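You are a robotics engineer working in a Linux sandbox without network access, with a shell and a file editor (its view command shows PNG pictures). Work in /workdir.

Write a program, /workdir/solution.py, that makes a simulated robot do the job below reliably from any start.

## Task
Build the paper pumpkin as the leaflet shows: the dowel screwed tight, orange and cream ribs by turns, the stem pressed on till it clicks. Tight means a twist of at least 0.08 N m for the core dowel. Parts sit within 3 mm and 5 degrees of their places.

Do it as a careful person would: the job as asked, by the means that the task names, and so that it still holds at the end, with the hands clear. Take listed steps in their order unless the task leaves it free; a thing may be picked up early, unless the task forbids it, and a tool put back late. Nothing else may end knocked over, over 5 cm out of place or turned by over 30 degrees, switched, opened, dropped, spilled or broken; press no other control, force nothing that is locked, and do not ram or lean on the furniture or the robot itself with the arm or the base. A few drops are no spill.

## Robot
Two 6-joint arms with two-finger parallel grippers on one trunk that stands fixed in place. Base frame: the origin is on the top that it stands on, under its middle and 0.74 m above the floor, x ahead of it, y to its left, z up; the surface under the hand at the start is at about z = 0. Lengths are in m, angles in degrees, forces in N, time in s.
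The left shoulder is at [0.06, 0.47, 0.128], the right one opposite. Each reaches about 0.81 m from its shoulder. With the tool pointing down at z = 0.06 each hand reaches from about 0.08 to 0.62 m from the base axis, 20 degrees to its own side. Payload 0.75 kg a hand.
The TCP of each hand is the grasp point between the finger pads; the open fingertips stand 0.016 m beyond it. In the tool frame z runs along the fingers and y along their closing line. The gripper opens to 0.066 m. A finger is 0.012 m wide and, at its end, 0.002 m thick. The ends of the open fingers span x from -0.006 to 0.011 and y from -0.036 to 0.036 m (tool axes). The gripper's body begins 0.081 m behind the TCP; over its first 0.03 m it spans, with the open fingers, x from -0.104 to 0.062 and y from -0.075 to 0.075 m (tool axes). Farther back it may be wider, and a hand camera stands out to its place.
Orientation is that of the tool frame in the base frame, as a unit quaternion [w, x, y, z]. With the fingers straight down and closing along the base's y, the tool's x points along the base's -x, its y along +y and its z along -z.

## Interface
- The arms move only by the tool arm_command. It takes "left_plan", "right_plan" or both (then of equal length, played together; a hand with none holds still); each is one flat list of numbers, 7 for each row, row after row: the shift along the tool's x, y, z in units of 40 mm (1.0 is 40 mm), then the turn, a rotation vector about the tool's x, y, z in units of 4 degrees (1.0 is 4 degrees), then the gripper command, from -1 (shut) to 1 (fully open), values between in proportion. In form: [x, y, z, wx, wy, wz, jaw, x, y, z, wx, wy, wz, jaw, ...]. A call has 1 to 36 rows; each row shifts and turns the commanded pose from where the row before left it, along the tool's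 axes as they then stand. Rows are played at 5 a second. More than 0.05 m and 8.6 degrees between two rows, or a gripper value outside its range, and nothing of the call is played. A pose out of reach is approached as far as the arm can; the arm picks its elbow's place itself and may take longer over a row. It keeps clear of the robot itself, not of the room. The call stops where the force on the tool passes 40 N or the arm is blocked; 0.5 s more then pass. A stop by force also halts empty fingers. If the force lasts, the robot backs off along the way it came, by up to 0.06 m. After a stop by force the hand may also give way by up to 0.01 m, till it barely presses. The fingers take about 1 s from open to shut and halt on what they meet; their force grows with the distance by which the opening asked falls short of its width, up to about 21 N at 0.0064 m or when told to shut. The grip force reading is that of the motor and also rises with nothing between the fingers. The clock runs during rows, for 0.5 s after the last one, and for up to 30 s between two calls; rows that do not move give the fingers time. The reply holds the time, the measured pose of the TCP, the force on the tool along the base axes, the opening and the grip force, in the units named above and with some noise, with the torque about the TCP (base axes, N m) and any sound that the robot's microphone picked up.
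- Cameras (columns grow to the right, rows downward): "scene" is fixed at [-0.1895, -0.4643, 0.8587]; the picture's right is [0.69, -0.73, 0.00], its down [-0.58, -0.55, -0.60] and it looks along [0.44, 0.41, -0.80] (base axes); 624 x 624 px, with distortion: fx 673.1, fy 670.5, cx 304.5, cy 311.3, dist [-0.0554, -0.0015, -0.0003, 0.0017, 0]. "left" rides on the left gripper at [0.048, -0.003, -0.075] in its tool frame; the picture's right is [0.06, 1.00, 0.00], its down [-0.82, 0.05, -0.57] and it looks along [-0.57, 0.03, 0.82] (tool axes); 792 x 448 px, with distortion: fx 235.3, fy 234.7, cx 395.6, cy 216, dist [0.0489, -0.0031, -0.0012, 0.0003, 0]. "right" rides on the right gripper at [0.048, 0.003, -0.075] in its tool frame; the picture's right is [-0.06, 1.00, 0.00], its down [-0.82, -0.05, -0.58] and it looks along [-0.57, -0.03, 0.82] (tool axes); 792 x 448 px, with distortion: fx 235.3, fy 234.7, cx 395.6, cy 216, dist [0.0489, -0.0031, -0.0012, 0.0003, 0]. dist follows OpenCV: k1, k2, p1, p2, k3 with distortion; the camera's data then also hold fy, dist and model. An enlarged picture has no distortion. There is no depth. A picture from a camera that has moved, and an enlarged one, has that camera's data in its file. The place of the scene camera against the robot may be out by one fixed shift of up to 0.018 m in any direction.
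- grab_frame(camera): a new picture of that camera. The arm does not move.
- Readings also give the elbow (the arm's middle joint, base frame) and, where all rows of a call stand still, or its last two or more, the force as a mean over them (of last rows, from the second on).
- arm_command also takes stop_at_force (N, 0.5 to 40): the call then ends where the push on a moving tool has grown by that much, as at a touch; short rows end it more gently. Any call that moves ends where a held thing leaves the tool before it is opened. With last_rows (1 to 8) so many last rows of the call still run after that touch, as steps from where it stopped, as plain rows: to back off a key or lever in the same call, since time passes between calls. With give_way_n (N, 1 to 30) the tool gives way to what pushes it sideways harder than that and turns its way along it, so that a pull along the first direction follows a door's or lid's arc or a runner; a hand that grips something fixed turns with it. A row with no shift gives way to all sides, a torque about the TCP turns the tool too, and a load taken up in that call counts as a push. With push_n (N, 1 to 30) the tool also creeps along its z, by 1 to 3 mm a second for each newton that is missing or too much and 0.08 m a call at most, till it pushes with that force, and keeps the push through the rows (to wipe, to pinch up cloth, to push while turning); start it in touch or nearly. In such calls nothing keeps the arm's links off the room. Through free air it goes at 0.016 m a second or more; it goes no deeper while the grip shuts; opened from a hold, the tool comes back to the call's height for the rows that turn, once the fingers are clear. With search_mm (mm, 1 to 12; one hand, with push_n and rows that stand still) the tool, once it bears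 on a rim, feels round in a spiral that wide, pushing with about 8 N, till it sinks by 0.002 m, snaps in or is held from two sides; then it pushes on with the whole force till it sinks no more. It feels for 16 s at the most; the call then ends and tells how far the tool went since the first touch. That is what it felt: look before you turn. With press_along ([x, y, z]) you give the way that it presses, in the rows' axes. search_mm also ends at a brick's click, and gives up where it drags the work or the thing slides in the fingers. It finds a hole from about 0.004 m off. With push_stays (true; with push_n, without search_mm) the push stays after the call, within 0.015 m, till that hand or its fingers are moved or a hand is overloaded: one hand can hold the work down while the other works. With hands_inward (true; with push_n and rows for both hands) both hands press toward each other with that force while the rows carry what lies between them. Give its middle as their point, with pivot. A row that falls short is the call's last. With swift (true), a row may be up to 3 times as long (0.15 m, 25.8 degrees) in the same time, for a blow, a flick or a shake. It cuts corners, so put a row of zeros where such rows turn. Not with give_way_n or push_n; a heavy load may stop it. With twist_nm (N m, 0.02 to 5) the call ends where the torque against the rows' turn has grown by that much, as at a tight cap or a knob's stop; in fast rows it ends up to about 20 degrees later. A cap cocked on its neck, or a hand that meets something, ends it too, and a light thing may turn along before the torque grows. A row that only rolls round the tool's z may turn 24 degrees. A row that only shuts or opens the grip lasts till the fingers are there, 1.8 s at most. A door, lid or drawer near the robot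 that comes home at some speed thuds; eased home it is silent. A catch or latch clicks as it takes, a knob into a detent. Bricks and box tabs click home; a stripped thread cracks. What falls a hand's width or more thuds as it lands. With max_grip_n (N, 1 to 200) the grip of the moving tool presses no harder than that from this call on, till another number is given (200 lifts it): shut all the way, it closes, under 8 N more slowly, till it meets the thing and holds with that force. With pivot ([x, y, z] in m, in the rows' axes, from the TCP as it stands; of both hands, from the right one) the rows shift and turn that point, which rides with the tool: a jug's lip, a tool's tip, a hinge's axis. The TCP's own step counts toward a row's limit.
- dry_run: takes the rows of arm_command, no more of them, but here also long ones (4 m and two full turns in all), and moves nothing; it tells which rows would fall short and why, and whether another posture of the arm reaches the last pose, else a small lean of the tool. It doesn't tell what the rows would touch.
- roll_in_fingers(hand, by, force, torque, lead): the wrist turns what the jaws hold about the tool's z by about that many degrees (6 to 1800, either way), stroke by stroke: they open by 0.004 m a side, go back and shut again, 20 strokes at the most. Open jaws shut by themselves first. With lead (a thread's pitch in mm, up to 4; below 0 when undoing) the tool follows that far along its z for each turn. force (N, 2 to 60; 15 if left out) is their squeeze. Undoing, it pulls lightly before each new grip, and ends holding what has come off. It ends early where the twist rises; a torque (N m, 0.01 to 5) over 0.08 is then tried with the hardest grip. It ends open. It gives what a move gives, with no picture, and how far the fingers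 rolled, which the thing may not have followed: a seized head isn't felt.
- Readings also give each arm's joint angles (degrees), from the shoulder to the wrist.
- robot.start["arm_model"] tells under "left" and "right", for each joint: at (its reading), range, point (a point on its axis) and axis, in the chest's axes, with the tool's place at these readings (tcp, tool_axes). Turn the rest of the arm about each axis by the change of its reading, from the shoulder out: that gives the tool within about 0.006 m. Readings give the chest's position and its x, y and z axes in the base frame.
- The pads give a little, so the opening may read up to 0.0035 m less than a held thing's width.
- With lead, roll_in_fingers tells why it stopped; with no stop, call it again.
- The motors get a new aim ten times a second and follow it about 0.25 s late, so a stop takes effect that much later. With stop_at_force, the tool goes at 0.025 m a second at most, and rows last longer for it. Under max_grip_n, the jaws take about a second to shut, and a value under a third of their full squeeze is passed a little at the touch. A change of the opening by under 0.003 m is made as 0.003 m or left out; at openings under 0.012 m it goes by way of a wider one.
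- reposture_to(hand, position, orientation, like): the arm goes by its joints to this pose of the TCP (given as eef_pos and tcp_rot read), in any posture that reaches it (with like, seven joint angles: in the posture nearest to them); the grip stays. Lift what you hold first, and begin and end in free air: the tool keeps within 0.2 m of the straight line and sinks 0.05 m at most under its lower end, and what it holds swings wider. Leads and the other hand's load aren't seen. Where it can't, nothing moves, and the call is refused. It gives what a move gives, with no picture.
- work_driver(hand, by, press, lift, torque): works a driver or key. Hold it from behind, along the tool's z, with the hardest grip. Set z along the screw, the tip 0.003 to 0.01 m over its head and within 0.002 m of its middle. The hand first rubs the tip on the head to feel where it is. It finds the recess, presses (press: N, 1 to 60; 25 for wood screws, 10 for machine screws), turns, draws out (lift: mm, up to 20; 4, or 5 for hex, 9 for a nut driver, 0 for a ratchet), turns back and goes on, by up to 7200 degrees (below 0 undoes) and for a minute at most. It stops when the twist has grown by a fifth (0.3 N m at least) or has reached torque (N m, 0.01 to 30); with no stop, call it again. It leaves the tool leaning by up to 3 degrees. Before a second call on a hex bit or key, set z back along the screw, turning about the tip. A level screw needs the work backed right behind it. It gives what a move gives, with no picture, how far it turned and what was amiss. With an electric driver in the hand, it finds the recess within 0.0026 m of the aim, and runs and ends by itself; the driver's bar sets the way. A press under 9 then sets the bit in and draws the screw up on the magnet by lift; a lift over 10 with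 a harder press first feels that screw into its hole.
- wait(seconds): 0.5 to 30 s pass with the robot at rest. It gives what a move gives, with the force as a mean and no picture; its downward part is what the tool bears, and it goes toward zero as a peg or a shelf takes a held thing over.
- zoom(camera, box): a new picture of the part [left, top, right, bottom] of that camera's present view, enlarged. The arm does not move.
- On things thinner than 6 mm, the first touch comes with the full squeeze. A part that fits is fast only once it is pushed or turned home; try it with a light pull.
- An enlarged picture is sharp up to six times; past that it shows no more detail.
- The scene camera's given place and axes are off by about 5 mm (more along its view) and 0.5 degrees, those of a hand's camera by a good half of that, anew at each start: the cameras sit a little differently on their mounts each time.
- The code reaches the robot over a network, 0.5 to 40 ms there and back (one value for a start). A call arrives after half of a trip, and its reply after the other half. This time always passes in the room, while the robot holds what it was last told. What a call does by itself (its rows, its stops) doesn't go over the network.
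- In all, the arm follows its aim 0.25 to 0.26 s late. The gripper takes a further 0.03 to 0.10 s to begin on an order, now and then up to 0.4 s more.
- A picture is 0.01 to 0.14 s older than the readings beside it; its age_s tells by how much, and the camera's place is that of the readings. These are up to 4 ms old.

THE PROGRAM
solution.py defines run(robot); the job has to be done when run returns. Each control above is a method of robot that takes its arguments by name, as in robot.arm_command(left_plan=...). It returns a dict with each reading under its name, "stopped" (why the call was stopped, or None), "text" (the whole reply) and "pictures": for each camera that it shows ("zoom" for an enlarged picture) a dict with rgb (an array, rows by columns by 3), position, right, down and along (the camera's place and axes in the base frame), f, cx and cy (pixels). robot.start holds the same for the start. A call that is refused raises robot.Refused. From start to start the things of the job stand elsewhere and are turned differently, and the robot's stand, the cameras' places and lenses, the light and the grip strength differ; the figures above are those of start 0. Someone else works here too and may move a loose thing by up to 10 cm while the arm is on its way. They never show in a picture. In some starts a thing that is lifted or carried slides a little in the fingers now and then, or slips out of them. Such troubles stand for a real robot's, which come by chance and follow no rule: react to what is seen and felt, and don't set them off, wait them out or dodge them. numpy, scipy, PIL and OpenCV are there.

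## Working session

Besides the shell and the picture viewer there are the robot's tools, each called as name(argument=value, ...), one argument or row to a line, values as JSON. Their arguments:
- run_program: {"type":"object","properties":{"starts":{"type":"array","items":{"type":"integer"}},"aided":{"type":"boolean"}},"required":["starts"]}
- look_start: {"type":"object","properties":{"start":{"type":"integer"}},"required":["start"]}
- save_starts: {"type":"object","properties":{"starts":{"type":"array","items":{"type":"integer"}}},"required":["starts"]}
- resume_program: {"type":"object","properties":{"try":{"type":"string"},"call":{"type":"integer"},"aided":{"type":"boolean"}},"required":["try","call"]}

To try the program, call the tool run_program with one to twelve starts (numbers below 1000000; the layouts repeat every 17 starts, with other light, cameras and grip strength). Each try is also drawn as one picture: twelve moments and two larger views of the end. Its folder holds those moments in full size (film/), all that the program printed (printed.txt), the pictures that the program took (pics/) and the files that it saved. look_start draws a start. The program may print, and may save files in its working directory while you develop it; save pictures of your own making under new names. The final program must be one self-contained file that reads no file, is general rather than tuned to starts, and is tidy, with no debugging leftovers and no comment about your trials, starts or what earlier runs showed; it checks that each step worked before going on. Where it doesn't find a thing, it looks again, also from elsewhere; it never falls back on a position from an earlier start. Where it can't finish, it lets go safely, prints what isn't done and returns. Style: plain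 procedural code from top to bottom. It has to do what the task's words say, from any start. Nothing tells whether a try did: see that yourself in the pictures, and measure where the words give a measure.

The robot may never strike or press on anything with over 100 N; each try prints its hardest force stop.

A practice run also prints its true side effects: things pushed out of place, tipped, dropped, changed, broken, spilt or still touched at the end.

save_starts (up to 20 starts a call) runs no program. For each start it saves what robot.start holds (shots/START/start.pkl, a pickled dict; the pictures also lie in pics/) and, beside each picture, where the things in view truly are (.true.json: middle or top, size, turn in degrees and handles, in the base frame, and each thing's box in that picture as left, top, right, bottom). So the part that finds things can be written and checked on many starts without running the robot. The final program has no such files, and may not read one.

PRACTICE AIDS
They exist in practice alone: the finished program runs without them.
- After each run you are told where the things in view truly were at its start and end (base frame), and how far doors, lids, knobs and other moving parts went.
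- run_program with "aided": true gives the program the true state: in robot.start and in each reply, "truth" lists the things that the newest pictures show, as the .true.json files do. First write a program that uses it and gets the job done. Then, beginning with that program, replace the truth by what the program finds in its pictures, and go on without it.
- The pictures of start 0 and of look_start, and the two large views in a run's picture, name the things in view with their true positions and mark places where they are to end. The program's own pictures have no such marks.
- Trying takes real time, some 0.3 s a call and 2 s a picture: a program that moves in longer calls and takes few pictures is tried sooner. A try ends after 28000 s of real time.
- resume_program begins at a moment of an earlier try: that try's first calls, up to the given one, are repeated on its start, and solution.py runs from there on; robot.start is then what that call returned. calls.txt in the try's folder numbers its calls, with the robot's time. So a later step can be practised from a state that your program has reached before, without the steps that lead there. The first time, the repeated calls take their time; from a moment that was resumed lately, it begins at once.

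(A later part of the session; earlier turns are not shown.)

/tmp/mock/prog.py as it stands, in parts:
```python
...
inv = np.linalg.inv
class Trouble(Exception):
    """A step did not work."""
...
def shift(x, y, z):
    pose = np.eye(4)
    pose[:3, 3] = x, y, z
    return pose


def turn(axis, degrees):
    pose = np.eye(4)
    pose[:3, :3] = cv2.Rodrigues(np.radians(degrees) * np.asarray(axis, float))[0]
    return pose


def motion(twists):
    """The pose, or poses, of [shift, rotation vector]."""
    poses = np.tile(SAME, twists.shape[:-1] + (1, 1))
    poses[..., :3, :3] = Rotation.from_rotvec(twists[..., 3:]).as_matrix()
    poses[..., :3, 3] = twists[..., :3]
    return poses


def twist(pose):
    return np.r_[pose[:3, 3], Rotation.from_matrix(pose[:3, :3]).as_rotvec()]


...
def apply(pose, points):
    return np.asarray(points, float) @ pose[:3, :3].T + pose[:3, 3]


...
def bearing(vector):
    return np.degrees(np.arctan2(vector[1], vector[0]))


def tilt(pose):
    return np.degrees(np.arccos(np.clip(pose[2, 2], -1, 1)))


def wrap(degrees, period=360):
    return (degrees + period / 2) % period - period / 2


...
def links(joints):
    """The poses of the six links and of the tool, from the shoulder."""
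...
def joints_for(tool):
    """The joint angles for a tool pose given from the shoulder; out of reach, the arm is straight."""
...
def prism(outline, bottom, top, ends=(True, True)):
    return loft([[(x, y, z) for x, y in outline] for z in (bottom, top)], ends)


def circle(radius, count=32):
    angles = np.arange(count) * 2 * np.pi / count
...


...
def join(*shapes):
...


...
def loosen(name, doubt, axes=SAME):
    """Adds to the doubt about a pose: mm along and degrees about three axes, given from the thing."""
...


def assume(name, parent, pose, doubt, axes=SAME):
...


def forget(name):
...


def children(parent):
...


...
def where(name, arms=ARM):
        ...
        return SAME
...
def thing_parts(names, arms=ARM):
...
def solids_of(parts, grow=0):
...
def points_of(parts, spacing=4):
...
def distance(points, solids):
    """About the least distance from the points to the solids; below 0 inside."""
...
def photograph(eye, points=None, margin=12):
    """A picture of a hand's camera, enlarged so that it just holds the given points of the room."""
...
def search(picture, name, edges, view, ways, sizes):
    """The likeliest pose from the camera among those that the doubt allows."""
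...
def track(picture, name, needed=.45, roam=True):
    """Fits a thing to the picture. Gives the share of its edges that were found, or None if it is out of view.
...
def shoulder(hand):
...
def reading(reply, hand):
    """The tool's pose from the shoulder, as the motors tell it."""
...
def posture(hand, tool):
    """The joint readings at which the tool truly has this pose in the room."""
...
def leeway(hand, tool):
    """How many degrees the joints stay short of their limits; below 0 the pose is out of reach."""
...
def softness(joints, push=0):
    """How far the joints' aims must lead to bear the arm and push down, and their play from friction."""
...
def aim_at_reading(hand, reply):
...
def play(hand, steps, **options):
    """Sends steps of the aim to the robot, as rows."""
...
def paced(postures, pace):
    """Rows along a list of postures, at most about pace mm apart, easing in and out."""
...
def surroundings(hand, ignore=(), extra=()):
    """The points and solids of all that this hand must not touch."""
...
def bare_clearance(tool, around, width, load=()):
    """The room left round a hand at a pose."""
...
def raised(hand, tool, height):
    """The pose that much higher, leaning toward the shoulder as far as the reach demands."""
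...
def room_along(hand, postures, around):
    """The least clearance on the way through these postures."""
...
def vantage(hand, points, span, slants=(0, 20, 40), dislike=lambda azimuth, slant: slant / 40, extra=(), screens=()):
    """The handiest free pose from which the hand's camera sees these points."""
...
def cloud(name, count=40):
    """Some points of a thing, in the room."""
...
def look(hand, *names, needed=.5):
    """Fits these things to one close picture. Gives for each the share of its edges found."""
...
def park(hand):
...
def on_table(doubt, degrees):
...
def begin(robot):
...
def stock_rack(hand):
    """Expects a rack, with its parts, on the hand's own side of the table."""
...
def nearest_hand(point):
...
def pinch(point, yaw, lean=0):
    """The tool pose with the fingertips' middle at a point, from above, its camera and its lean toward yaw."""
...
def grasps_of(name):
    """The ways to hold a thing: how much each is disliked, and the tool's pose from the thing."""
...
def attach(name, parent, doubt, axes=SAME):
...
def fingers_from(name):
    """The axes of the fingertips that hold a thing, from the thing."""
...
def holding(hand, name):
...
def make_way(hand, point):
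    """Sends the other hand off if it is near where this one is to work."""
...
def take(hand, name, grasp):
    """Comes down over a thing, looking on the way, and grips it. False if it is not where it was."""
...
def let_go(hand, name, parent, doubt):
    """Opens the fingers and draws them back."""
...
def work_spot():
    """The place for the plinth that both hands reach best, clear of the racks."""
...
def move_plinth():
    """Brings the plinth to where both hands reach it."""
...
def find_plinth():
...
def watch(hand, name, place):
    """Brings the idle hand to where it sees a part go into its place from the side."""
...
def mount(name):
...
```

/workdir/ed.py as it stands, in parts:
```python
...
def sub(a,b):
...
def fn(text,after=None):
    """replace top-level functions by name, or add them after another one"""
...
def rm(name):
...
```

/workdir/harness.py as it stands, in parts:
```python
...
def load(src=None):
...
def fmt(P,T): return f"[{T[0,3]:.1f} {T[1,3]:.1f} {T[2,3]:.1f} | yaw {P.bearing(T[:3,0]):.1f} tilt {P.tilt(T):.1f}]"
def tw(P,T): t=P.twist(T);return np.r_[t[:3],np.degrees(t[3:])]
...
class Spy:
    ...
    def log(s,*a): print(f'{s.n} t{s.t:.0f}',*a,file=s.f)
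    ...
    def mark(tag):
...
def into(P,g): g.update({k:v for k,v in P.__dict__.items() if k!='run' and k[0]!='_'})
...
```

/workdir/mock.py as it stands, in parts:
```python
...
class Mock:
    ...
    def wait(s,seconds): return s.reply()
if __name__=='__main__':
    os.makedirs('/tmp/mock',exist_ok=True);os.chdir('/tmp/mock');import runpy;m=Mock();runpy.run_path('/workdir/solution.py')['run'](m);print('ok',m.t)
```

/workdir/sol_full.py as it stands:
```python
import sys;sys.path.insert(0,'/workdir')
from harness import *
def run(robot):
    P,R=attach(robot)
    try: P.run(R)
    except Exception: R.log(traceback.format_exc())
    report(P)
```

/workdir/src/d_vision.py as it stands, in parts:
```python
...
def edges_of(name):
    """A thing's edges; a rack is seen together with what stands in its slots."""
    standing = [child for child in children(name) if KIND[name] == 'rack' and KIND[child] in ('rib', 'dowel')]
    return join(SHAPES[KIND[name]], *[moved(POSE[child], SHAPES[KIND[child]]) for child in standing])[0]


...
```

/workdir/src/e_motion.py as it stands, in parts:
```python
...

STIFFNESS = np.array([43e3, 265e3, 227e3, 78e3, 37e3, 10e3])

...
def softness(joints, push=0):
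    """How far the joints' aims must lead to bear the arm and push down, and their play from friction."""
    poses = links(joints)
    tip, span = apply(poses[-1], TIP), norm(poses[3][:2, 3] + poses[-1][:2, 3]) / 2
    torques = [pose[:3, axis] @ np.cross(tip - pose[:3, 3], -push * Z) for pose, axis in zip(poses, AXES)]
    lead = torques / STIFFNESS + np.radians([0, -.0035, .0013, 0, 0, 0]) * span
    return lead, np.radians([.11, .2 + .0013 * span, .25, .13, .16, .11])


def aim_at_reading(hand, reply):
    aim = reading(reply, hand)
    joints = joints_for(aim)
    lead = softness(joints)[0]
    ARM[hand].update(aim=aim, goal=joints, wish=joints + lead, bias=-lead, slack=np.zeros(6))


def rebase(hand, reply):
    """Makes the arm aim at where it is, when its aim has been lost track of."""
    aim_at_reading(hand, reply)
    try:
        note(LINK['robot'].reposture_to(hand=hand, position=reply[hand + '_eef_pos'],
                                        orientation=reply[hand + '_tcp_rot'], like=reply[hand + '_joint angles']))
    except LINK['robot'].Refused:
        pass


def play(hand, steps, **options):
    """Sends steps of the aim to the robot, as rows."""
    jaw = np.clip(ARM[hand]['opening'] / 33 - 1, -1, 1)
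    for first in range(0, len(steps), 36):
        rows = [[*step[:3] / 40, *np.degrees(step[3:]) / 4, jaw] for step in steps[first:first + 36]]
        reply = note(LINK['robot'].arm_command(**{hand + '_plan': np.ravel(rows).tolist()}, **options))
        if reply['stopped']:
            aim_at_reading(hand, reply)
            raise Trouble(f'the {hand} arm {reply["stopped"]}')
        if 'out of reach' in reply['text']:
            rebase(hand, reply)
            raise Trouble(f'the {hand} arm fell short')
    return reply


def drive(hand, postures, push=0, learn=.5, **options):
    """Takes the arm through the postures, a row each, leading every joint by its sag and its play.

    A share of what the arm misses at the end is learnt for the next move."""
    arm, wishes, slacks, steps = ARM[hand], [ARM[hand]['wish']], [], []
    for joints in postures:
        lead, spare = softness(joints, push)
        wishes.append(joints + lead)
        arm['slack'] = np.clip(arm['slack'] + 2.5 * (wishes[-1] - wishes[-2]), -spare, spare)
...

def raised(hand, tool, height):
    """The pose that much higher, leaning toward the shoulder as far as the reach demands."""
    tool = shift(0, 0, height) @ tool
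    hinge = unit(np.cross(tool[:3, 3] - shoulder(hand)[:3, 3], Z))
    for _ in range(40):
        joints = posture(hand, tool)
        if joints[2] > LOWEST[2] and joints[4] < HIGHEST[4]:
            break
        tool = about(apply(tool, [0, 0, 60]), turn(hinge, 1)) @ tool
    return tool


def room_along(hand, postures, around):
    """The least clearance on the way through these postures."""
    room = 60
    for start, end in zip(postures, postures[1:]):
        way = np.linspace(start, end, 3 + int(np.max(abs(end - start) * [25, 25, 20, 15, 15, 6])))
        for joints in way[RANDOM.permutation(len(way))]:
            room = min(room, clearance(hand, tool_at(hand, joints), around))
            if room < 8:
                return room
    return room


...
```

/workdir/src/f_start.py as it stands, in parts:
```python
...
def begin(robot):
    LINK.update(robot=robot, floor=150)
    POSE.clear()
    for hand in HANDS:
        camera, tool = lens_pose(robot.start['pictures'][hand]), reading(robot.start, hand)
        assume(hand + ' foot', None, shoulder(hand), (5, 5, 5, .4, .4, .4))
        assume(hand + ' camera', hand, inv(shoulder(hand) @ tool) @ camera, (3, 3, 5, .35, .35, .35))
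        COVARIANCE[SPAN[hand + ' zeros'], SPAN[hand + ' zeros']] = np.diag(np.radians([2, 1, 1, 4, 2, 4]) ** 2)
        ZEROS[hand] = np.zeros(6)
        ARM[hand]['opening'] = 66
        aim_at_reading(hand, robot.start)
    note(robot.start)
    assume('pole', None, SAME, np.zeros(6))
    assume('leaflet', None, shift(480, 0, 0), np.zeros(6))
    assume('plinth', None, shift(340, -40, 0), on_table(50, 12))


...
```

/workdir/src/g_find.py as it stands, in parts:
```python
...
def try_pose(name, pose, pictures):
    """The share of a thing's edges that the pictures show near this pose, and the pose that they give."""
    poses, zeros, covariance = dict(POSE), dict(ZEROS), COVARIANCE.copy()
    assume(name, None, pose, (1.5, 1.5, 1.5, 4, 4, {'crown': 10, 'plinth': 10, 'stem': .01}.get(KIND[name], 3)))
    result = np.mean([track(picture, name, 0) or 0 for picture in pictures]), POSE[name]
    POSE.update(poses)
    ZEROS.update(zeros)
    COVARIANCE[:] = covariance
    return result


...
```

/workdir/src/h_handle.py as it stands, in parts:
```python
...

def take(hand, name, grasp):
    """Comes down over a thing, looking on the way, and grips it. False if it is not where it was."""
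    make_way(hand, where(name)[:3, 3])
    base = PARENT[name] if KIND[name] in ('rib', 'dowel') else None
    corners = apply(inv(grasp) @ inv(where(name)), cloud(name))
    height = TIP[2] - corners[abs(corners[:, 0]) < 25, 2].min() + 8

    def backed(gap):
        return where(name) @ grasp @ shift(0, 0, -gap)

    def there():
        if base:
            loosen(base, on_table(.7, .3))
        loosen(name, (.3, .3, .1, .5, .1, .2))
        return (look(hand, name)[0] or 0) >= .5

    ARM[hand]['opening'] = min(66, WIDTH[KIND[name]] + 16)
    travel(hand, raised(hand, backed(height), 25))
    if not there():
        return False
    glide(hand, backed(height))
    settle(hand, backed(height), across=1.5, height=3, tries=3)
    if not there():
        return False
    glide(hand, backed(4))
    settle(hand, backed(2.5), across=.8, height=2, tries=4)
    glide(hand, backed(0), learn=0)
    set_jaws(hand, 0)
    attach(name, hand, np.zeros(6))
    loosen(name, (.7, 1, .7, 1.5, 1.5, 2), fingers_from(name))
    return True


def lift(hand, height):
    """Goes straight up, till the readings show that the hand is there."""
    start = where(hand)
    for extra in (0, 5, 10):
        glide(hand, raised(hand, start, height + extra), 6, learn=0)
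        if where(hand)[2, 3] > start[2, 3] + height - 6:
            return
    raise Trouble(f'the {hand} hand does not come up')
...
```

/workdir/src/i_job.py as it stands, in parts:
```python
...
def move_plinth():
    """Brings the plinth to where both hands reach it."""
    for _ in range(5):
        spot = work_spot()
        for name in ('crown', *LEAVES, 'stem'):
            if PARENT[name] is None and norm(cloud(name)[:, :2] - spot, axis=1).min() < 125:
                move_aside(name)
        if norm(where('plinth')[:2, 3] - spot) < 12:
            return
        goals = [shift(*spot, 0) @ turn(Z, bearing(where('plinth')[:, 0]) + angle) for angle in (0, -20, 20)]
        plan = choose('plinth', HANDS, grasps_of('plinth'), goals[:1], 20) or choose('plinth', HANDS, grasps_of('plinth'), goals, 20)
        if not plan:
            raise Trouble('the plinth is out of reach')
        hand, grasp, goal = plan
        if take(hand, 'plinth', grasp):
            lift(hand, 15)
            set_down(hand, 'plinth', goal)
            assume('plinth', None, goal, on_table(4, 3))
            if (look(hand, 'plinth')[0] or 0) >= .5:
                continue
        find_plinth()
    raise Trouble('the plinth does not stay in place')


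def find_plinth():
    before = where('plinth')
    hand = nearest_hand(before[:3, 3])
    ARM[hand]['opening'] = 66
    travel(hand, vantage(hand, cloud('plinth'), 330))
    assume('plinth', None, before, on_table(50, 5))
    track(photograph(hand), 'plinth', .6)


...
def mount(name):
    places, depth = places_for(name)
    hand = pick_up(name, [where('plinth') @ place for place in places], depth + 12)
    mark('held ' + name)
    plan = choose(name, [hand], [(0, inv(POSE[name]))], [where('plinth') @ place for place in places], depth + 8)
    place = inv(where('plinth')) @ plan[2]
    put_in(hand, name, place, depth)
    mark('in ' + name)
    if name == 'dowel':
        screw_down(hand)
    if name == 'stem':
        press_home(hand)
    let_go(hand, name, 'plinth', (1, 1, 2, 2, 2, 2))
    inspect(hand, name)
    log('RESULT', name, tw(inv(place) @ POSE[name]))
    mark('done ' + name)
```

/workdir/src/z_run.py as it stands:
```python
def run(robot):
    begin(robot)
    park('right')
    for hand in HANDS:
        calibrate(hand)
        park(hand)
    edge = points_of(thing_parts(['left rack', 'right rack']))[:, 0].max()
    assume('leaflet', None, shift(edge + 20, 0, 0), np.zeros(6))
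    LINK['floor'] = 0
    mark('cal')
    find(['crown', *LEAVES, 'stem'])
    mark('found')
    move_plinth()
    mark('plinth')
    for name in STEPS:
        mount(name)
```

```bash
cd /workdir; python3 - <<'E'
from ed import *
sub("np.radians([.11, .2 + .0013 * span, .25, .13, .16, .11])","np.radians([.15, .3 + .0017 * span, .5, .16, .3, .14])")
sub("    lead = softness(joints)[0]\n    ARM[hand].update(aim=aim, goal=joints, wish=joints + lead, bias=-lead, slack=np.zeros(6))","XX")
fn('''def aim_at_reading(hand, reply):
    ARM[hand].update(aim=reading(reply, hand), side=np.zeros(6))


def drive(hand, postures, push=0, learn=1, **options):
    """Takes the arm through the postures, a row each, leading every joint by its sag and its play.

    In free air, a share of what the arm misses at the end is learnt for the next move."""
    arm, steps = ARM[hand], []
    for before, joints in zip([arm['joints'], *postures], postures):
        lead, spare = softness(joints, push)
        arm['side'] = np.clip(arm['side'] + np.degrees(joints - before) / .03, -1, 1)
        aim, length = links(joints + lead + arm['bias'] + arm['side'] * (spare + arm['play']))[-1], 2
        while length > 1:
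            step = twist(inv(arm['aim']) @ aim)
            length = max(norm(step[:3]) / 48, np.degrees(norm(step[3:])) / 8.4, 1)
            steps.append(step / np.ceil(length))
            arm['aim'] = arm['aim'] @ motion(steps[-1])
    reply = play(hand, steps, **options)
    miss = learn * np.clip(postures[-1] - arm['joints'], -.03, .03)
    arm['bias'] = arm['bias'] + .33 * miss * abs(arm['side'])
    arm['play'] = np.clip(arm['play'] + .08 * miss * arm['side'], -spare / 2, spare / 2)
    return reply


def glide(hand, tool, pace=8, **options):
    """Goes straight to a pose, leaning where the reach demands it."""
    start = where(hand)
    poses = [start @ motion(twist(inv(start) @ tool) * share) for share in np.linspace(0, 1, 7)[1:]]
    postures = [np.clip(posture(hand, raised(hand, pose, 0, -1.2)), LOWEST - SLACK, HIGHEST + SLACK) for pose in poses]
    return drive(hand, paced([ARM[hand]['joints']] + postures, pace), **options)


def set_jaws(hand, opening, push=0):
    """Opens or shuts the fingers, with the arm at ease where it is."""
    ARM[hand].update(opening=opening, side=np.zeros(6))
    drive(hand, [ARM[hand]['joints']] * int(2 + abs(opening - ARM[hand]['width']) / 14), push, 0)


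def column(hand, tool, height):
    """The postures from a pose straight up."""
    return [posture(hand, raised(hand, tool, level)) for level in np.linspace(0, max(height, 0), 6)]


def travel(hand, tool, pace=30):
    """Goes to a pose through free air: up as far as needed, across (if need be by a detour), and down."""
    around, here = surroundings(hand), where(hand)
    best = -np.inf, None
    for attempt in range(160):
        level = min(here[2, 3], tool[2, 3]) + 20 * (attempt % 16)
        up, down = (column(hand, end, level - end[2, 3]) for end in (here, tool))
        detour = RANDOM.normal(0, (.1, .06, .06, .05, .05, 0)) * np.sqrt(attempt // 16)
        middle = np.clip((up[-1] + down[-1]) / 2 + detour, LOWEST, HIGHEST)
        room = room_along(hand, [up[-1], middle, down[-1]], around)
        if room > best[0] + 2:
            best = room, up[1:] + [middle] + down[::-1]
        if room > 20:
            break
    if best[0] < 8:
        raise Trouble(f'the {hand} hand has no free way')
    drive(hand, paced([ARM[hand]['joints']] + best[1], pace))


def close_up(eye, *names, margin=14):
    points = np.vstack([cloud(name) for name in names])
    return photograph(eye, np.vstack([points + margin * way for way in (X, Y, Z, -X, -Y, -Z)]), 4)


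def refit(name, pictures, doubt, axes=SAME, scales=(1, 3)):
    """Fits a thing that may have moved by about this doubt, or some times as far. Tells whether it was found."""
    before, best = snapshot(), (0, None)
    for scale in scales:
        for order in [pictures, pictures[::-1]][:len(pictures)]:
            loosen(name, np.multiply(doubt, scale), axes)
            shares = [share for share in [track(picture, name, .5) for picture in order] if share is not None] or [0]
            if min(shares) > .7:
                return True
            best = max(best, (np.mean(shares), snapshot()), key=lambda pair: pair[0])
            recall(before)
    if best[0] > .62:
        recall(best[1])
    return best[0] > .62
''',after='room_along')
rm('settle');rm('look')
sub("def raised(hand, tool, height):","def raised(hand, tool, height, spare=0):")
sub("        if joints[2] > LOWEST[2] and joints[4] < HIGHEST[4]:","        if np.degrees(min(joints[2] - LOWEST[2], HIGHEST[4] - joints[4])) > spare:")
sub("STIFFNESS = np.array(","SLACK = np.radians([5, 5, 1.5, 5, 3, 5])\nSTIFFNESS = np.array(")
sub("        ARM[hand]['opening'] = 66\n        aim_at_reading","        ARM[hand].update(opening=66, bias=np.radians([0, .4, -.25, 0, -.15, 0]), play=np.zeros(6))\n        aim_at_reading")
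fn('''def snapshot():
    return dict(POSE), dict(ZEROS), COVARIANCE.copy()


def recall(known):
    POSE.update(known[0])
    ZEROS.update(known[1])
    COVARIANCE[:] = known[2]
''',after='forget')
sub("    poses, zeros, covariance = dict(POSE), dict(ZEROS), COVARIANCE.copy()\n","    before = snapshot()\n")
sub("    POSE.update(poses)\n    ZEROS.update(zeros)\n    COVARIANCE[:] = covariance\n","    recall(before)\n")
sub("a rack is seen together with what stands in its slots.","a rack or the plinth is seen together with the ribs and the dowel on it.")
sub("if KIND[name] == 'rack' and KIND[child] in","if KIND[child] in")
fn('''def take(hand, name, grasp):
    """Comes down over a thing, looking on the way, and grips it. False if it is not where it was."""
    make_way(hand, where(name)[:3, 3])
    corners = apply(inv(grasp) @ inv(where(name)), cloud(name))
    height = TIP[2] - corners[abs(corners[:, 0]) < 25, 2].min() + 9

    def backed(gap):
        return where(name) @ grasp @ shift(0, 0, -gap)

    def there():
        return refit(name, [close_up(hand, name)], on_table(1, 1) if name == 'plinth' else (.8, .8, .3, 1, .3, .7), scales=(1, 4))

    ARM[hand]['opening'] = min(66, WIDTH[KIND[name]] + 16)
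    travel(hand, raised(hand, backed(height), 20))
    if not there():
        return False
    glide(hand, backed(height))
    if not there():
        return False
    for _ in range(4):
        glide(hand, backed(0), 6, learn=KIND[name] in ('rib', 'dowel'))
        miss = apply(inv(backed(0)) @ where(hand), TIP) - TIP
        log('miss', miss)
        if (abs(miss) < ((3, 1.6, 4) if KIND[name] == 'rib' else (1.8, 1.8, 1.8))).all():
            break
        glide(hand, backed(12))
    set_jaws(hand, 0)
    attach(name, hand, np.zeros(6))
    POSE[name] = shift(0, inv(grasp)[1, 3] - POSE[name][1, 3], 0) @ POSE[name]
    loosen(name, (.7, .5, .7, 1.5, 1.5, 2), fingers_from(name))
    return True


def inspect(hand, name, doubt):
    """Sees with both hands' cameras where the plinth and a part are. Tells whether the part was found."""
    pictures = [close_up(eye, 'plinth', name) for eye in (OTHER[hand], hand)]
    if not refit('plinth', pictures, on_table(2, 2), scales=(1, 4)):
        raise Trouble('the plinth is not where it was')
    if KIND[name] not in ('rib', 'dowel'):
        pictures = [close_up(eye, name) for eye in (OTHER[hand], hand)]
    return refit(name, pictures, doubt, fingers_from(name) if PARENT[name] == hand else SAME)


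def put_in(hand, name, place, depth):
    """Lowers the part that the hand holds into its place."""
    lead = [37.5, 0, -TAB] if KIND[name] == 'rib' else [0, 0, 0]

    def above(height, outward=0):
        return where('plinth') @ place @ shift(outward * (KIND[name] == 'rib'), 0, height) @ inv(POSE[name])

    def offset():
        return apply(inv(where('plinth') @ place) @ where(name), lead) - lead

    def check(share=1):
        before = POSE[name]
        if not holding(hand, name) or not inspect(hand, name, np.multiply(SLIP, share)):
            raise Trouble(f'the {name} is not in the fingers as it was')
        if norm(twist(POSE[name] @ inv(before)) * [1, 1, 1, 50, 50, 50]) > 2.5: log('slip', tw(POSE[name] @ inv(before)))

    watch(OTHER[hand], name, place)
    around = surroundings(hand)
    outward = max((15, 25, 35, 45), key=lambda step: room_along(hand, column(hand, above(depth + 25, step), 130), around))
    travel(hand, raised(hand, above(depth + 25, outward), 0))
    check()
    for _ in range(6):
        glide(hand, above(depth + 16, 3))
        check(.4)
        glide(hand, above(depth + 6), 5)
        hover = offset()
        if norm(offset()[:2]) > 2.2:
            log('hover', hover)
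            continue
        for sunk in (4.5, 7.5):
            glide(hand, above(depth - sunk), 4, learn=0)
            log('in', hover, offset(), ARM[hand]['force'])
            if offset()[2] < depth - 2.2:
                glide(hand, above(-1), 5, learn=0, push=1)
                check(.4)
                log('seat', offset(), tw(inv(where('plinth') @ place) @ where(name))[3:], ARM[hand]['force'])
                return
        glide(hand, above(depth + 26), learn=.5)
    raise Trouble(f'the {name} does not go in')


def screw_down(hand):
    """Turns the dowel clockwise, stroke by stroke, till it is tight."""
    def posture_at(roll):
        axis = shift(*where('plinth')[:2, 3], PLINTH_TOP + 79)
        postures = [posture(hand, axis @ pinch([0, 0, 0], yaw) @ shift(2, 0, 0)) for yaw in range(0, 360, 3)]
        return min(postures, key=lambda joints: abs(np.degrees(joints[5]) - roll))

    def roll_to(joints, step, **options):
        count = int(np.degrees(abs(joints - ARM[hand]['joints'])[5]) / step) + 2
        drive(hand, np.linspace(ARM[hand]['joints'], joints, count + 1)[1:], **options)

    for stroke in range(7):
        set_jaws(hand, 36)
        assume('dowel', 'plinth', shift(0, 0, PLINTH_TOP + 1.5), np.zeros(6))
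        loosen('plinth', on_table(1, 6))
        inspect(hand, 'dowel', (.2, .2, 2, .4, .4, 0))
        log('stroke', stroke, tw(POSE['dowel']), fmt(where('plinth')))
        roll_to(posture_at(-160), 8)
        set_jaws(hand, 0)
        set_jaws(hand, 0, 7)
        try:
            roll_to(posture_at(135), 8, push=7, learn=0, twist_nm=.09)
        except Trouble as trouble:
            log('stop at', np.degrees(ARM[hand]['joints'][5]), ARM[hand]['torque'], ARM[hand]['force'])
            roll_to(ARM[hand]['joints'] + np.radians([0, 0, 0, 0, 0, 25]), 3, push=10, learn=0)
            log('torque', ARM[hand]['torque'] * 100, ARM[hand]['force'])
            if stroke > 1:
                break
    mark('screwed')


def press_home(hand):
    for push in (6, 10, 14, 18, 24):
        reply = glide(hand, shift(0, 0, -2) @ where(hand), push=push, learn=0)
        log('press', push, ARM[hand]['force'], fmt(inv(where('plinth')) @ where('stem')))
        if 'click' in reply['text']:
            break
''')
sub("            if (look(hand, 'plinth')[0] or 0) >= .5:","            if refit('plinth', [close_up(hand, 'plinth')], on_table(3, 2)):")
sub("""    let_go(hand, name, 'plinth', (1, 1, 2, 2, 2, 2))
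    inspect(hand, name)
    log('RESULT', name,""","""    let_go(hand, name, 'plinth', np.zeros(6))
    log('RESULT', name, inspect(hand, name, (.7, .7, 1.5, 2, 1, 1)),""")
sub("""    move_plinth()
    mark('plinth')
    for name in STEPS:
        mount(name)
""","""    build(['plinth'] * 3 + STEPS)


def build(names):
    for name in names:
        try:
            move_plinth() if name == 'plinth' else mount(name)
        except Trouble as trouble:
            log('TROUBLE', name, trouble, fmt(where(name)) if name in POSE else '')
            mark('trouble')
            for hand in HANDS:
                for held in children(hand):
                    log('width', ARM[hand]['width'])
                    photograph(hand), photograph(OTHER[hand])
                    let_go(hand, held, None, np.zeros(6))
                    if held != 'plinth':
                        forget(held)
            find_plinth()
""")
sub("    assume('plinth', None, before, on_table(50, 5))","    assume('plinth', None, shift(*before[:2, 3], 0) @ turn(Z, bearing(before[:, 0])), on_table(50, 8))")
sub("    ARM[hand]['opening'] = 66\n    travel(hand, vantage(hand, cloud('plinth'), 330))","    ARM[hand]['opening'] = 66\n    make_way(hand, before[:3, 3])\n    travel(hand, vantage(hand, cloud('plinth'), 330))")
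E
cp sol_full.py solution.py
cat > dry.py <<'E'
"""planning dry run on the true layouts: dry.py starts..."""
from mock import *
import json
def layout(P,n):
    T={}
    for f in glob.glob(f'/workdir/shots/{n}/pics/*.true.json'):
        for t in json.load(open(f))['things']: T[t['name'],tuple(t['centre'])]=t
    g=lambda k:[t for t in T.values() if k in t['name']];c=lambda t:np.array(t['centre'])*1e3
    t=g('plinth')[0];P.POSE['plinth']=P.shift(*c(t)[:2],0)@P.turn(P.Z,t['yaw'])
    for h,k in(('left','orange'),('right','cream')):
        P.stock_rack(h);r=g(k);P.POSE[h+' rack']=P.shift(*np.mean([c(t) for t in r],0)[:2],0)@P.turn(P.Z,r[0]['yaw'])@P.shift(-52*P.HANDS[h],0,0)
    racks=P.solids_of(P.thing_parts(['left rack','right rack']));out={}
    for name,t,mid in[('crown',g('crown')[0],(0,0,4)),('stem',g('stem')[0],(0,0,17))]+[(l,t,(28,0,4)) for l,t in zip(P.LEAVES,g('pumpkin leaf'))]:
        C=[P.shift(*c(t))@P.turn(P.Z,a)@P.turn(P.Y,t['tilt'])@P.turn(P.Z,t['yaw']-a)@P.shift(*-np.array(mid)) for a in range(0,360,15)]
        if name=='stem' and t['tilt']>45: C=[min(C,key=lambda T:abs(P.wrap(P.bearing(T[:,2])-{0:-110,9:-30}[n])))]
        out[name]=max(C,key=lambda T:P.distance(P.points_of([(T,P.SHAPES[P.KIND[name]])],1),racks+[np.array([[0,0,1.,0]])]))
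    return out
def setup(n):
    m=Mock(n);P,R=attach(m);P.begin(R);P.LINK['floor']=0;true=layout(P,n);rng=np.random.default_rng(n+int(os.environ.get('SEED',0)))
    for h in P.HANDS: P.ZEROS[h]=np.radians(rng.normal(0,[1.3,.5,.4,3.5,2,3.5]));P.POSE[h+' foot']=P.POSE[h+' foot']@P.shift(*rng.normal(0,3,3))
    P.assume('leaflet',None,P.shift(P.points_of(P.thing_parts(['left rack','right rack']))[:,0].max()+20,0,0),np.zeros(6))
    for k,T in true.items():P.assume(k,None,T,np.zeros(6))
    P.photograph=lambda *a,**k:None;P.refit=lambda *a,**k:True;P.holding=lambda *a:True;P.find=lambda *a:None;P.mark=lambda *a:None
    return m,P,R
if __name__=='__main__':
  for n in map(int,sys.argv[1:]):
    os.makedirs(f'/workdir/runs/dry_{n}',exist_ok=True);os.chdir(f'/workdir/runs/dry_{n}');t=time.process_time()
    try:
        m,P,R=setup(n);P.screw_down=lambda h:None;P.press_home=lambda h:None
        for h in P.HANDS:P.park(h)
        P.move_plinth()
        for name in (P.STEPS if not os.environ.get('ONLY') else os.environ['ONLY'].split(',')):P.mount(name)
        print(n,'ok',round(m.t),'cpu',round(time.process_time()-t),P.where('plinth')[:2,3].round(),flush=True)
    except Exception as e: print(n,repr(e),[f'{f.name}:{f.lineno}' for f in traceback.extract_tb(e.__traceback__)[1:]],locals().get('name'),flush=True)
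E
(timeout 550 python3 dry.py 0 1 2 3 4 5 6 7 8 > /tmp/a.txt 2>&1 & timeout 550 python3 dry.py 9 10 11 12 13 14 15 16 > /tmp/b.txt 2>&1; wait); cat /tmp/a.txt /tmp/b.txt
```

```text
0 Trouble('the crown is out of reach') ['mount:1405', 'pick_up:1273'] crown
1 Trouble('the leaf 1 is out of reach') ['mount:1405', 'pick_up:1273'] leaf 1
2 Trouble('the right hand has no free way') ['mount:1405', 'pick_up:1276', 'take:1134', 'travel:730'] leaf 2
3 Trouble('the leaf 1 is out of reach') ['mount:1405', 'pick_up:1273'] leaf 1
4 TypeError("'NoneType' object is not subscriptable") ['mount:1408'] leaf 1
5 TypeError("'NoneType' object is not subscriptable") ['mount:1408'] leaf 1
6 Trouble('the crown is out of reach') ['mount:1405', 'pick_up:1273'] crown
7 Trouble('the left arm fell short') ['mount:1409', 'put_in:1339', 'watch:1310', 'travel:731', 'drive:650', 'play:632'] leaf 1
8 Trouble('the leaf 1 is out of reach') ['mount:1405', 'pick_up:1273'] leaf 1
9 ok 459 cpu 30 [215.   0.]
10 TypeError("'NoneType' object is not subscriptable") ['mount:1408'] leaf 1
11 Trouble('the leaf 1 is out of reach') ['mount:1405', 'pick_up:1273'] leaf 1
12 Trouble('the crown is out of reach') ['mount:1405', 'pick_up:1273'] crown
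13 Trouble('the crown is out of reach') ['mount:1405', 'pick_up:1273'] crown
14 Trouble('the cream rib 1 is out of reach') ['mount:1405', 'pick_up:1273'] cream rib 1
15 Trouble('the orange rib 1 does not go in') ['mount:1409', 'put_in:1361'] orange rib 1
16 Trouble('the leaf 1 is out of reach') ['mount:1405', 'pick_up:1273'] leaf 1
```

```bash
cd /workdir && cat > an20.py <<'E'
from dry import *
os.chdir('/tmp/mock')
for n in range(17):
    m,P,R=setup(n);s=f'{n} {P.work_spot()}'
    for name in('orange rib 1','cream rib 1','dowel','crown',*P.LEAVES,'stem'):
        if name=='leaf 1':
            for k in P.STEPS[:11]:P.forget(k)
        W=P.where(name);h=P.nearest_hand(W[:3,3]);ar=P.surroundings(h,[name,P.OTHER[h]])
        r=[(P.leeway(h,W@g),P.bare_clearance(W@g,ar,P.WIDTH[P.KIND[name]]+14),d) for d,g in P.grasps_of(name)]
        ok=[x for x in r if x[0]>0 and x[1]>-.6]
        s+=f" | {name[:2]} {len(ok)}"+(f" d{min(x[2] for x in ok):.1f}" if ok else f" r{P.norm(W[:2,3]-P.shoulder(h)[:2,3]):.0f} lee{max(x[0] for x in r):.0f} clr{max([x[1] for x in r if x[0]>0]+[-99]):.1f} t{P.tilt(W):.0f}")
    print(s)
E
python3 an20.py; python3 lg.py dry_7 -3 | cut -c1-150;python3 lg.py dry_15 -8 | grep -v "arm_command $"| cut -c1-150
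```

```text
0 [215   0] | or 6 d0.0 | cr 6 d0.0 | do 11 d0.0 | cr 58 d0.0 | le 7 d2.5 | le 54 d0.0 | st 37 d3.7
1 [215 -10] | or 6 d0.0 | cr 4 d0.0 | do 11 d0.0 | cr 5 d2.5 | le 0 r189 lee-2 clr-99.0 t23 | le 50 d0.0 | st 39 d0.0
2 [215   0] | or 6 d0.0 | cr 5 d0.0 | do 11 d0.0 | cr 5 d0.8 | le 6 d2.5 | le 46 d0.0 | st 50 d0.0
3 [215   0] | or 6 d0.0 | cr 6 d0.0 | do 11 d0.0 | cr 40 d0.0 | le 0 r172 lee-8 clr-99.0 t21 | le 47 d0.0 | st 48 d0.0
4 [215   0] | or 6 d0.0 | cr 5 d0.0 | do 11 d0.0 | cr 19 d0.8 | le 1 d3.3 | le 29 d0.0 | st 49 d0.0
5 [215  -5] | or 6 d0.0 | cr 6 d0.0 | do 11 d0.0 | cr 21 d0.8 | le 1 d4.3 | le 52 d0.0 | st 36 d0.0
6 [215   5] | or 6 d0.0 | cr 4 d0.0 | do 11 d0.0 | cr 29 d0.0 | le 4 d0.8 | le 50 d0.0 | st 22 d0.0
7 [215 -10] | or 6 d0.0 | cr 4 d0.0 | do 12 d0.0 | cr 2 d3.3 | le 15 d1.7 | le 41 d0.0 | st 42 d0.0
8 [215   0] | or 6 d0.0 | cr 6 d0.0 | do 11 d0.0 | cr 72 d0.0 | le 0 r194 lee-3 clr-99.0 t21 | le 54 d0.0 | st 51 d0.0
9 [215   0] | or 6 d0.0 | cr 6 d0.0 | do 11 d0.0 | cr 11 d0.8 | le 13 d2.5 | le 54 d0.0 | st 45 d2.3
10 [215   0] | or 6 d0.0 | cr 6 d0.0 | do 11 d0.0 | cr 41 d0.0 | le 7 d2.5 | le 54 d0.0 | st 29 d0.0
11 [215   0] | or 6 d0.0 | cr 6 d0.0 | do 11 d0.0 | cr 14 d0.8 | le 0 r145 lee-5 clr-99.0 t5 | le 53 d0.0 | st 43 d0.0
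12 [215   0] | or 6 d0.0 | cr 6 d0.0 | do 12 d0.0 | cr 21 d0.0 | le 0 r165 lee-1 clr-99.0 t5 | le 36 d0.0 | st 50 d0.0
13 [215   0] | or 6 d0.0 | cr 3 d0.5 | do 11 d0.0 | cr 58 d0.0 | le 4 d3.3 | le 50 d0.0 | st 44 d0.0
14 [215   0] | or 6 d0.0 | cr 0 r260 lee-1 clr-99.0 t0 | do 11 d0.0 | cr 13 d0.0 | le 0 r162 lee-17 clr-99.0 t27 | le 49 d0.0 | st 48 d0.0
15 [215   5] | or 6 d0.0 | cr 6 d0.0 | do 11 d0.0 | cr 72 d0.0 | le 24 d0.8 | le 52 d0.0 | st 0 r523 lee35 clr-14.8 t0
16 [215   0] | or 6 d0.0 | cr 6 d0.0 | do 11 d0.0 | cr 18 d0.0 | le 0 r161 lee-0 clr-99.0 t5 | le 45 d0.0 | st 48 d0.0
== dry_7
190 t376 taken leaf 1 0.0 [0.0 -0.0 11.1 -0.0 -0.1 0.0]
192 t386 TEXT arm_command out of reach [-19 21 33 -77 113 -175]
193 t386 TEXT reposture_to 
== dry_15
72 t122 hover [-2.0 -1.2 10.9]
74 t125 hover [-2.0 -1.2 11.0]
76 t127 hover [-2.0 -1.1 11.1]
78 t130 hover [-2.0 -1.1 11.1]
80 t133 hover [-2.0 -1.1 11.1]
```

```bash
cd /workdir && python3 - <<'E'
import pickle
s=pickle.load(open('shots/0/start.pkl','rb'));m=s['arm_model']['right']
for j in (m['joints'] if 'joints' in m else m): print(j)
E
grep -h -i "itself\|own body\|self\|out of reach" runs/0*/log.txt runs/0*/printed.txt | cut -c1-260 | sed 's/^[0-9]* t[0-9]* //' | sed 's/[0-9.]\+/N/g' | sort | uniq -c | sort -rn | head; grep -l -i "itself" runs/0*/log.txt runs/0*/printed.txt
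```

```text
at
range
point
axis
slides
tcp
tool_axes
     10 TEXT arm_command right hand out of reach, approached as far as the arm can: row N (row N: the arm would meet the robot's body; short by N m and N degrees)
      4 TEXT arm_command right hand out of reach, approached as far as the arm can: row N (row N: joint N at its end (N is at the shoulder); short by N m and N degrees)
      3 TEXT arm_command left hand out of reach, approached as far as the arm can: row N (row N: joint N at its end (N is at the shoulder); short by N m and N degrees)
      2 TEXT arm_command right hand out of reach, approached as far as the arm can: row N (row N: the arm would meet the other arm; short by N m and N degrees)
      1 TEXT arm_command right hand out of reach, approached as far as the arm can: row N (row N: the arm would meet the other arm; short by N m and N degrees) / the right wrist leant on something, up to N N
      1     return selfN_answer()
```

```bash
cd /workdir && python3 - <<'E'
import pickle
s=pickle.load(open('shots/0/start.pkl','rb'));m=s['arm_model']['right']
print(m['range'],m['at'])
E
grep -B1 -A1 "robot's body\|at its end" runs/0[0-2]*/log.txt | cut -c1-250 | head -40
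```

```text
[[-175.0, 175.0], [-104.0, 70.0], [0.0, 0.0], [2.0, 178.0], [-175.0, 175.0], [-105.0, 126.0], [-175.0, 175.0]] [17.97, -2.42, 0.0, 86.5, -0.1, 96.52, 17.82]
runs/012_start0/log.txt-75 t136 CLOSE pumpkin leaf 75 45 160
runs/012_start0/log.txt:77 t146 TEXT arm_command right hand out of reach, approached as far as the arm can: row 1 (row 1: the arm would meet the robot's body; short by 0.012 m and 0.0 degrees)
runs/012_start0/log.txt-78 t146 track 78 right plinth none 0 [0. 0. 0. 0. 0. 0.] 0.0s
--
runs/012_start0/log.txt-117 t210 CLOSE pumpkin stem 117 45 340
runs/012_start0/log.txt:118 t211 TEXT arm_command right hand out of reach, approached as far as the arm can: row 2 (row 2: joint 5 at its end (1 is at the shoulder); short by 0.027 m and 1.0 degrees)
runs/012_start0/log.txt-119 t211 track 119 right plinth 0.36 115 [ 0.  0. -0.  0. -0.  0.] 0.0s
--
runs/012_start12/log.txt-80 t147 CLOSE pumpkin leaf 80 45 340
runs/012_start12/log.txt:81 t151 TEXT arm_command right hand out of reach, approached as far as the arm can: row 13 (row 13: the arm would meet the robot's body; short by 0.002 m and 4.0 degrees)
runs/012_start12/log.txt-82 t151 track 82 right plinth none 0 [ 0.  0. -0.  0.  0.  0.] 0.0s
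--
runs/012_start12/log.txt-83 t151 {'name': 'pumpkin leaf', 'centre': [0.308, -0.361, 0.022], 'size': [0.077, 0.04, 0.008], 'yaw': -98.0, 'tilt': 0, 'foot_top_z': [0.018, 0.026]}
runs/012_start12/log.txt:84 t153 TEXT arm_command right hand out of reach, approached as far as the arm can: row 3 (row 3: the arm would meet the robot's body; short by 0.003 m and 4.0 degrees)
runs/012_start12/log.txt-85 t153 track 85 right plinth none 0 [ 0.  0. -0. -0. -0.  0.] 0.0s
--
runs/012_start12/log.txt-86 t153 CLOSE pumpkin leaf 86 0 0
runs/012_start12/log.txt:87 t154 TEXT arm_command right hand out of reach, approached as far as the arm can: row 1 (row 1: the arm would meet the robot's body; short by 0.014 m and 3.0 degrees)
runs/012_start12/log.txt-88 t154 track 88 right plinth none 0 [ 0.  0.  0.  0.  0. -0.] 0.0s
--
runs/012_start12/log.txt-89 t154 CLOSE pumpkin leaf 89 45 0
runs/012_start12/log.txt:90 t155 TEXT arm_command right hand out of reach, approached as far as the arm can: row 1 (row 1: the arm would meet the robot's body; short by 0.015 m and 2.0 degrees)
runs/012_start12/log.txt-91 t155 track 91 right plinth none 0 [-0. -0. -0.  0.  0.  0.] 0.0s
--
runs/012_start12/log.txt-92 t155 CLOSE pumpkin leaf 92 45 160
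runs/012_start12/log.txt:93 t157 TEXT arm_command right hand out of reach, approached as far as the arm can: row 1 (row 1: the arm would meet the robot's body; short by 0.007 m and 4.0 degrees)
runs/012_start12/log.txt:94 t157 TEXT arm_command right hand out of reach, approached as far as the arm can: row 1 (row 1: the arm would meet the robot's body; short by 0.012 m and 7.0 degrees)
runs/012_start12/log.txt-95 t157 track 95 right plinth none 0 [ 0. -0. -0. -0.  0. -0.] 0.0s
--
runs/012_start12/log.txt-96 t157 {'name': 'core dowel', 'centre': [0.37, 0.247, 0.07], 'size': [0.018, 0.018, 0.132], 'yaw': 74.0, 'tilt': 0, 'foot_top_z': [0.004, 0.136]}
runs/012_start12/log.txt:97 t158 TEXT arm_command right hand out of reach, approached as far as the arm can: row 1 (row 1: the arm would meet the robot's body; short by 0.006 m and 4.0 degrees)
runs/012_start12/log.txt-100 t164 track 100 left plinth none 0 [-0. -0. -0. -0. -0.  0.] 0.0s
--
runs/012_start12/log.txt-117 t190 CLOSE pumpkin stem 117 45 320
runs/012_start12/log.txt:118 t194 TEXT arm_command right hand out of reach, approached as far as the arm can: row 12 (row 12: joint 6 at its end (1 is at the shoulder); short by 0.004 m and 4.0 degrees)
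runs/012_start12/log.txt-119 t194 track 119 right plinth none 0 [ 0. -0. -0.  0.  0. -0.] 0.0s
--
runs/012_start12/log.txt-120 t194 CLOSE pumpkin stem 120 45 240
runs/012_start12/log.txt:121 t195 TEXT arm_command right hand out of reach, approached as far as the arm can: row 1 (row 1: joint 6 at its end (1 is at the shoulder); short by 0.01 m and 2.0 degrees)
runs/012_start12/log.txt:122 t196 TEXT arm_command right hand out of reach, approached as far as the arm can: row 1 (row 1: the arm would meet the robot's body; short by 0.001 m and 6.0 degrees)
```

```bash
cd /workdir && cat > solution.py <<'E'
import sys;sys.path.insert(0,'/workdir')
from harness import *
import re
def run(robot):
    P=load();into(P,globals());f=open('log.txt','w',buffering=1);T0=reading(robot.start,'right');q0=joints_for(T0);first=1
    for q1,q3,q5 in((0,0,0),(0,0,90),(0,0,165),(0,60,0),(0,60,-90),(-15,0,0),(15,0,0),(15,0,90)):
        out=[]
        for q4 in(5,20,35,50,70,95,120):
            qs=[np.radians([35,q1,q2,q3,q4,q5]) for q2 in range(110,172,2)];qs=[q0+(qs[0]-q0)*s for s in(.25,.5,.75)]+qs
            Ts=[T0]+[links(q)[-1] for q in qs];rows=[twist(inv(a)@b) for a,b in zip(Ts,Ts[1:])]
            try: t=robot.dry_run(right_plan=[float(v) for s in rows for v in(*s[:3]/40,*np.degrees(s[3:])/4,0)])['text']
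            except Exception as e: t=str(e)
            if first: print(t[:700],file=f);first=0
            m=re.search(r'rows? (\d+)',t);out.append(110+2*(int(m[1])-4) if m else t[:20])
        print(q1,q3,q5,out,file=f)
E
```

```text
(no output)
```

run_program(
  starts=[14],
  aided=true,
)

```text
start 14: the program ran to its end; ended at 3 s after 56 calls; force stops 0; side effects: none; picture: runs/038_start14/film.png
truly, at the start (base frame, m): pumpkin plinth middle [0.337, -0.057, 0.016], turned -98.0 degrees; orange pumpkin rib middle [0.228, 0.166, 0.062], turned -92.0 degrees; cream pumpkin rib middle [0.193, -0.286, 0.062], turned -69.0 degrees; orange pumpkin rib middle [0.271, 0.165, 0.062], turned -92.0 degrees; cream pumpkin rib middle [0.233, -0.271, 0.062], turned -69.0 degrees; orange pumpkin rib middle [0.314, 0.163, 0.062], turned -92.0 degrees; cream pumpkin rib middle [0.273, -0.255, 0.062], turned -69.0 degrees; orange pumpkin rib middle [0.357, 0.161, 0.062], turned -92.0 degrees; cream pumpkin rib middle [0.313, -0.239, 0.062], turned -69.0 degrees; orange pumpkin rib middle [0.4, 0.159, 0.062], turned -92.0 degrees; cream pumpkin rib middle [0.353, -0.223, 0.062], turned -69.0 degrees; pumpkin crown middle [0.314, 0.078, 0.004], turned -104.0 degrees; pumpkin leaf middle [0.219, -0.474, 0.01], turned -91.0 degrees; pumpkin leaf middle [0.311, -0.353, 0.022], turned -69.0 degrees; core dowel middle [0.364, 0.273, 0.07], turned 88.0 degrees; pumpkin stem middle [0.395, -0.359, 0.035], turned 7.0 degrees
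truly, at the end (base frame, m): pumpkin plinth middle [0.337, -0.057, 0.016], turned -98.0 degrees; orange pumpkin rib middle [0.228, 0.166, 0.062], turned -92.0 degrees; cream pumpkin rib middle [0.193, -0.286, 0.062], turned -69.0 degrees; orange pumpkin rib middle [0.271, 0.165, 0.062], turned -92.0 degrees; cream pumpkin rib middle [0.233, -0.271, 0.062], turned -69.0 degrees; orange pumpkin rib middle [0.314, 0.163, 0.062], turned -92.0 degrees; cream pumpkin rib middle [0.273, -0.255, 0.062], turned -69.0 degrees; orange pumpkin rib middle [0.357, 0.161, 0.062], turned -92.0 degrees; cream pumpkin rib middle [0.313, -0.239, 0.062], turned -69.0 degrees; orange pumpkin rib middle [0.4, 0.159, 0.062], turned -92.0 degrees; cream pumpkin rib middle [0.353, -0.223, 0.062], turned -69.0 degrees; pumpkin crown middle [0.314, 0.078, 0.004], turned -104.0 degrees; pumpkin leaf middle [0.219, -0.474, 0.01], turned -91.0 degrees; pumpkin leaf middle [0.311, -0.353, 0.022], turned -69.0 degrees; core dowel middle [0.364, 0.273, 0.07], turned 88.0 degrees; pumpkin stem middle [0.395, -0.359, 0.035], turned 7.0 degrees
```

```bash
cd /workdir && cat runs/038*/log.txt
```

```text
right hand would fall short: row 33, 34 (row 33: the arm would meet the robot's body; short by 0.013 m and 1.0 degrees; no clear posture reaches the last pose from here)
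0 0 0 [168, 160, 154, 150, 148, 136, 140]
0 0 90 [162, 158, 152, 148, 142, 138, 142]
0 0 165 [156, 150, 148, 154, 146, 136, 140]
0 60 0 [166, 160, 158, 158, 156, 164, 158]
0 60 -90 [168, 164, 162, 162, 160, 168, 164]
-15 0 0 [168, 162, 158, 158, 150, 144, 140]
15 0 0 [166, 162, 154, 148, 144, 132, 140]
15 0 90 [166, 162, 150, 146, 138, 130, 138]
```

```bash
cd /workdir && cat > an21.py <<'E'
from harness import *
P=load()
for F in(P.FOOT,P.join(P.prism(P.circle(112,12),-128,-115),P.prism(P.circle(75,12),-115,-45),P.prism(P.circle(50,12),-45,30))):
  for l in open(glob.glob('runs/038*/log.txt')[0]).read().split('\n')[1:-1]:
    q1,q3,q5=map(int,l.split()[:3]);lim=eval(l[l.index('['):]);o=[]
    for q4,q2 in zip((5,20,35,50,70,95,120),lim):
        T=P.links(np.radians([35,q1,q2-1,q3,q4,q5]))[-1];parts=[(P.SAME,F)]
        o.append(f"{P.bare_clearance(T,(P.points_of(parts,6),P.solids_of(parts)),33):4.0f} r{np.hypot(*T[:2,3])*np.sign(T[0,3]):3.0f} z{T[2,3]+128:3.0f}")
    print(q1,q3,q5,' |'.join(o))
  print()
E
python3 an21.py
```

```text
0 0 0   -6 r155 z-62 |   2 r171 z-52 |  24 r168 z-37 |  25 r149 z-18 |  -6 r103 z 17 |  18 r119 z 87 |  -4 r 61 z163
0 0 90    2 r206 z-50 |  16 r188 z-48 |  33 r185 z-33 |  30 r165 z-15 |  11 r146 z 24 |  -0 r107 z 86 | -18 r 51 z164
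0 0 165    6 r255 z-32 |  29 r253 z-25 |  23 r216 z-23 | -31 r118 z-23 |  -3 r117 z 19 |  23 r119 z 87 | -13 r 61 z163
0 60 0   -6 r181 z-56 |   6 r211 z-40 |  14 r213 z-21 |  14 r205 z  4 |  13 r209 z 55 | -28 r-179 z129 | -13 r-161 z210
0 60 -90  -10 r164 z-60 |  -5 r180 z-48 |   0 r186 z-29 |   9 r184 z -2 |  14 r-193 z 50 | -22 r-174 z130 |  -6 r-154 z211
-15 0 0    7 r199 z-15 |  24 r196 z -9 |  21 r175 z -3 |  -9 r123 z  1 |  -0 r115 z 42 | -18 r 80 z102 |  12 r 49 z178
15 0 0  -12 r118 z-97 |  -8 r101 z-89 |  -9 r120 z-75 |  10 r122 z-53 |  -6 r100 z-10 |  27 r129 z 57 | -17 r 68 z147
15 0 90  -15 r118 z-97 | -23 r101 z-89 |  11 r153 z-75 |  15 r138 z-53 |   9 r143 z-11 |  25 r141 z 57 | -23 r 77 z144

0 0 0   -6 r155 z-62 |   2 r171 z-52 |  24 r168 z-37 |  25 r149 z-18 |  -6 r103 z 17 |  21 r119 z 87 |   1 r 61 z163
0 0 90    2 r206 z-50 |  16 r188 z-48 |  39 r185 z-33 |  30 r165 z-15 |  11 r146 z 24 |  10 r107 z 86 | -11 r 51 z164
0 0 165    6 r255 z-32 |  29 r253 z-25 |  32 r216 z-23 |  -0 r118 z-23 |  -3 r117 z 19 |  28 r119 z 87 |  -0 r 61 z163
0 60 0   -6 r181 z-56 |   6 r211 z-40 |  14 r213 z-21 |  14 r205 z  4 |  21 r209 z 55 |   2 r-179 z129 |  16 r-161 z210
0 60 -90  -10 r164 z-60 |  -5 r180 z-48 |   0 r186 z-29 |   9 r184 z -2 |  19 r-193 z 50 |  12 r-174 z130 |   8 r-154 z211
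-15 0 0    7 r199 z-15 |  24 r196 z -9 |  31 r175 z -3 |   1 r123 z  1 |  12 r115 z 42 |   6 r 80 z102 |  12 r 49 z178
15 0 0  -12 r118 z-97 |  -8 r101 z-89 |  -9 r120 z-75 |  10 r122 z-53 |  -6 r100 z-10 |  33 r129 z 57 |   5 r 68 z147
15 0 90  -15 r118 z-97 | -14 r101 z-89 |  11 r153 z-75 |  15 r138 z-53 |   9 r143 z-11 |  25 r141 z 57 |  11 r 77 z144
```

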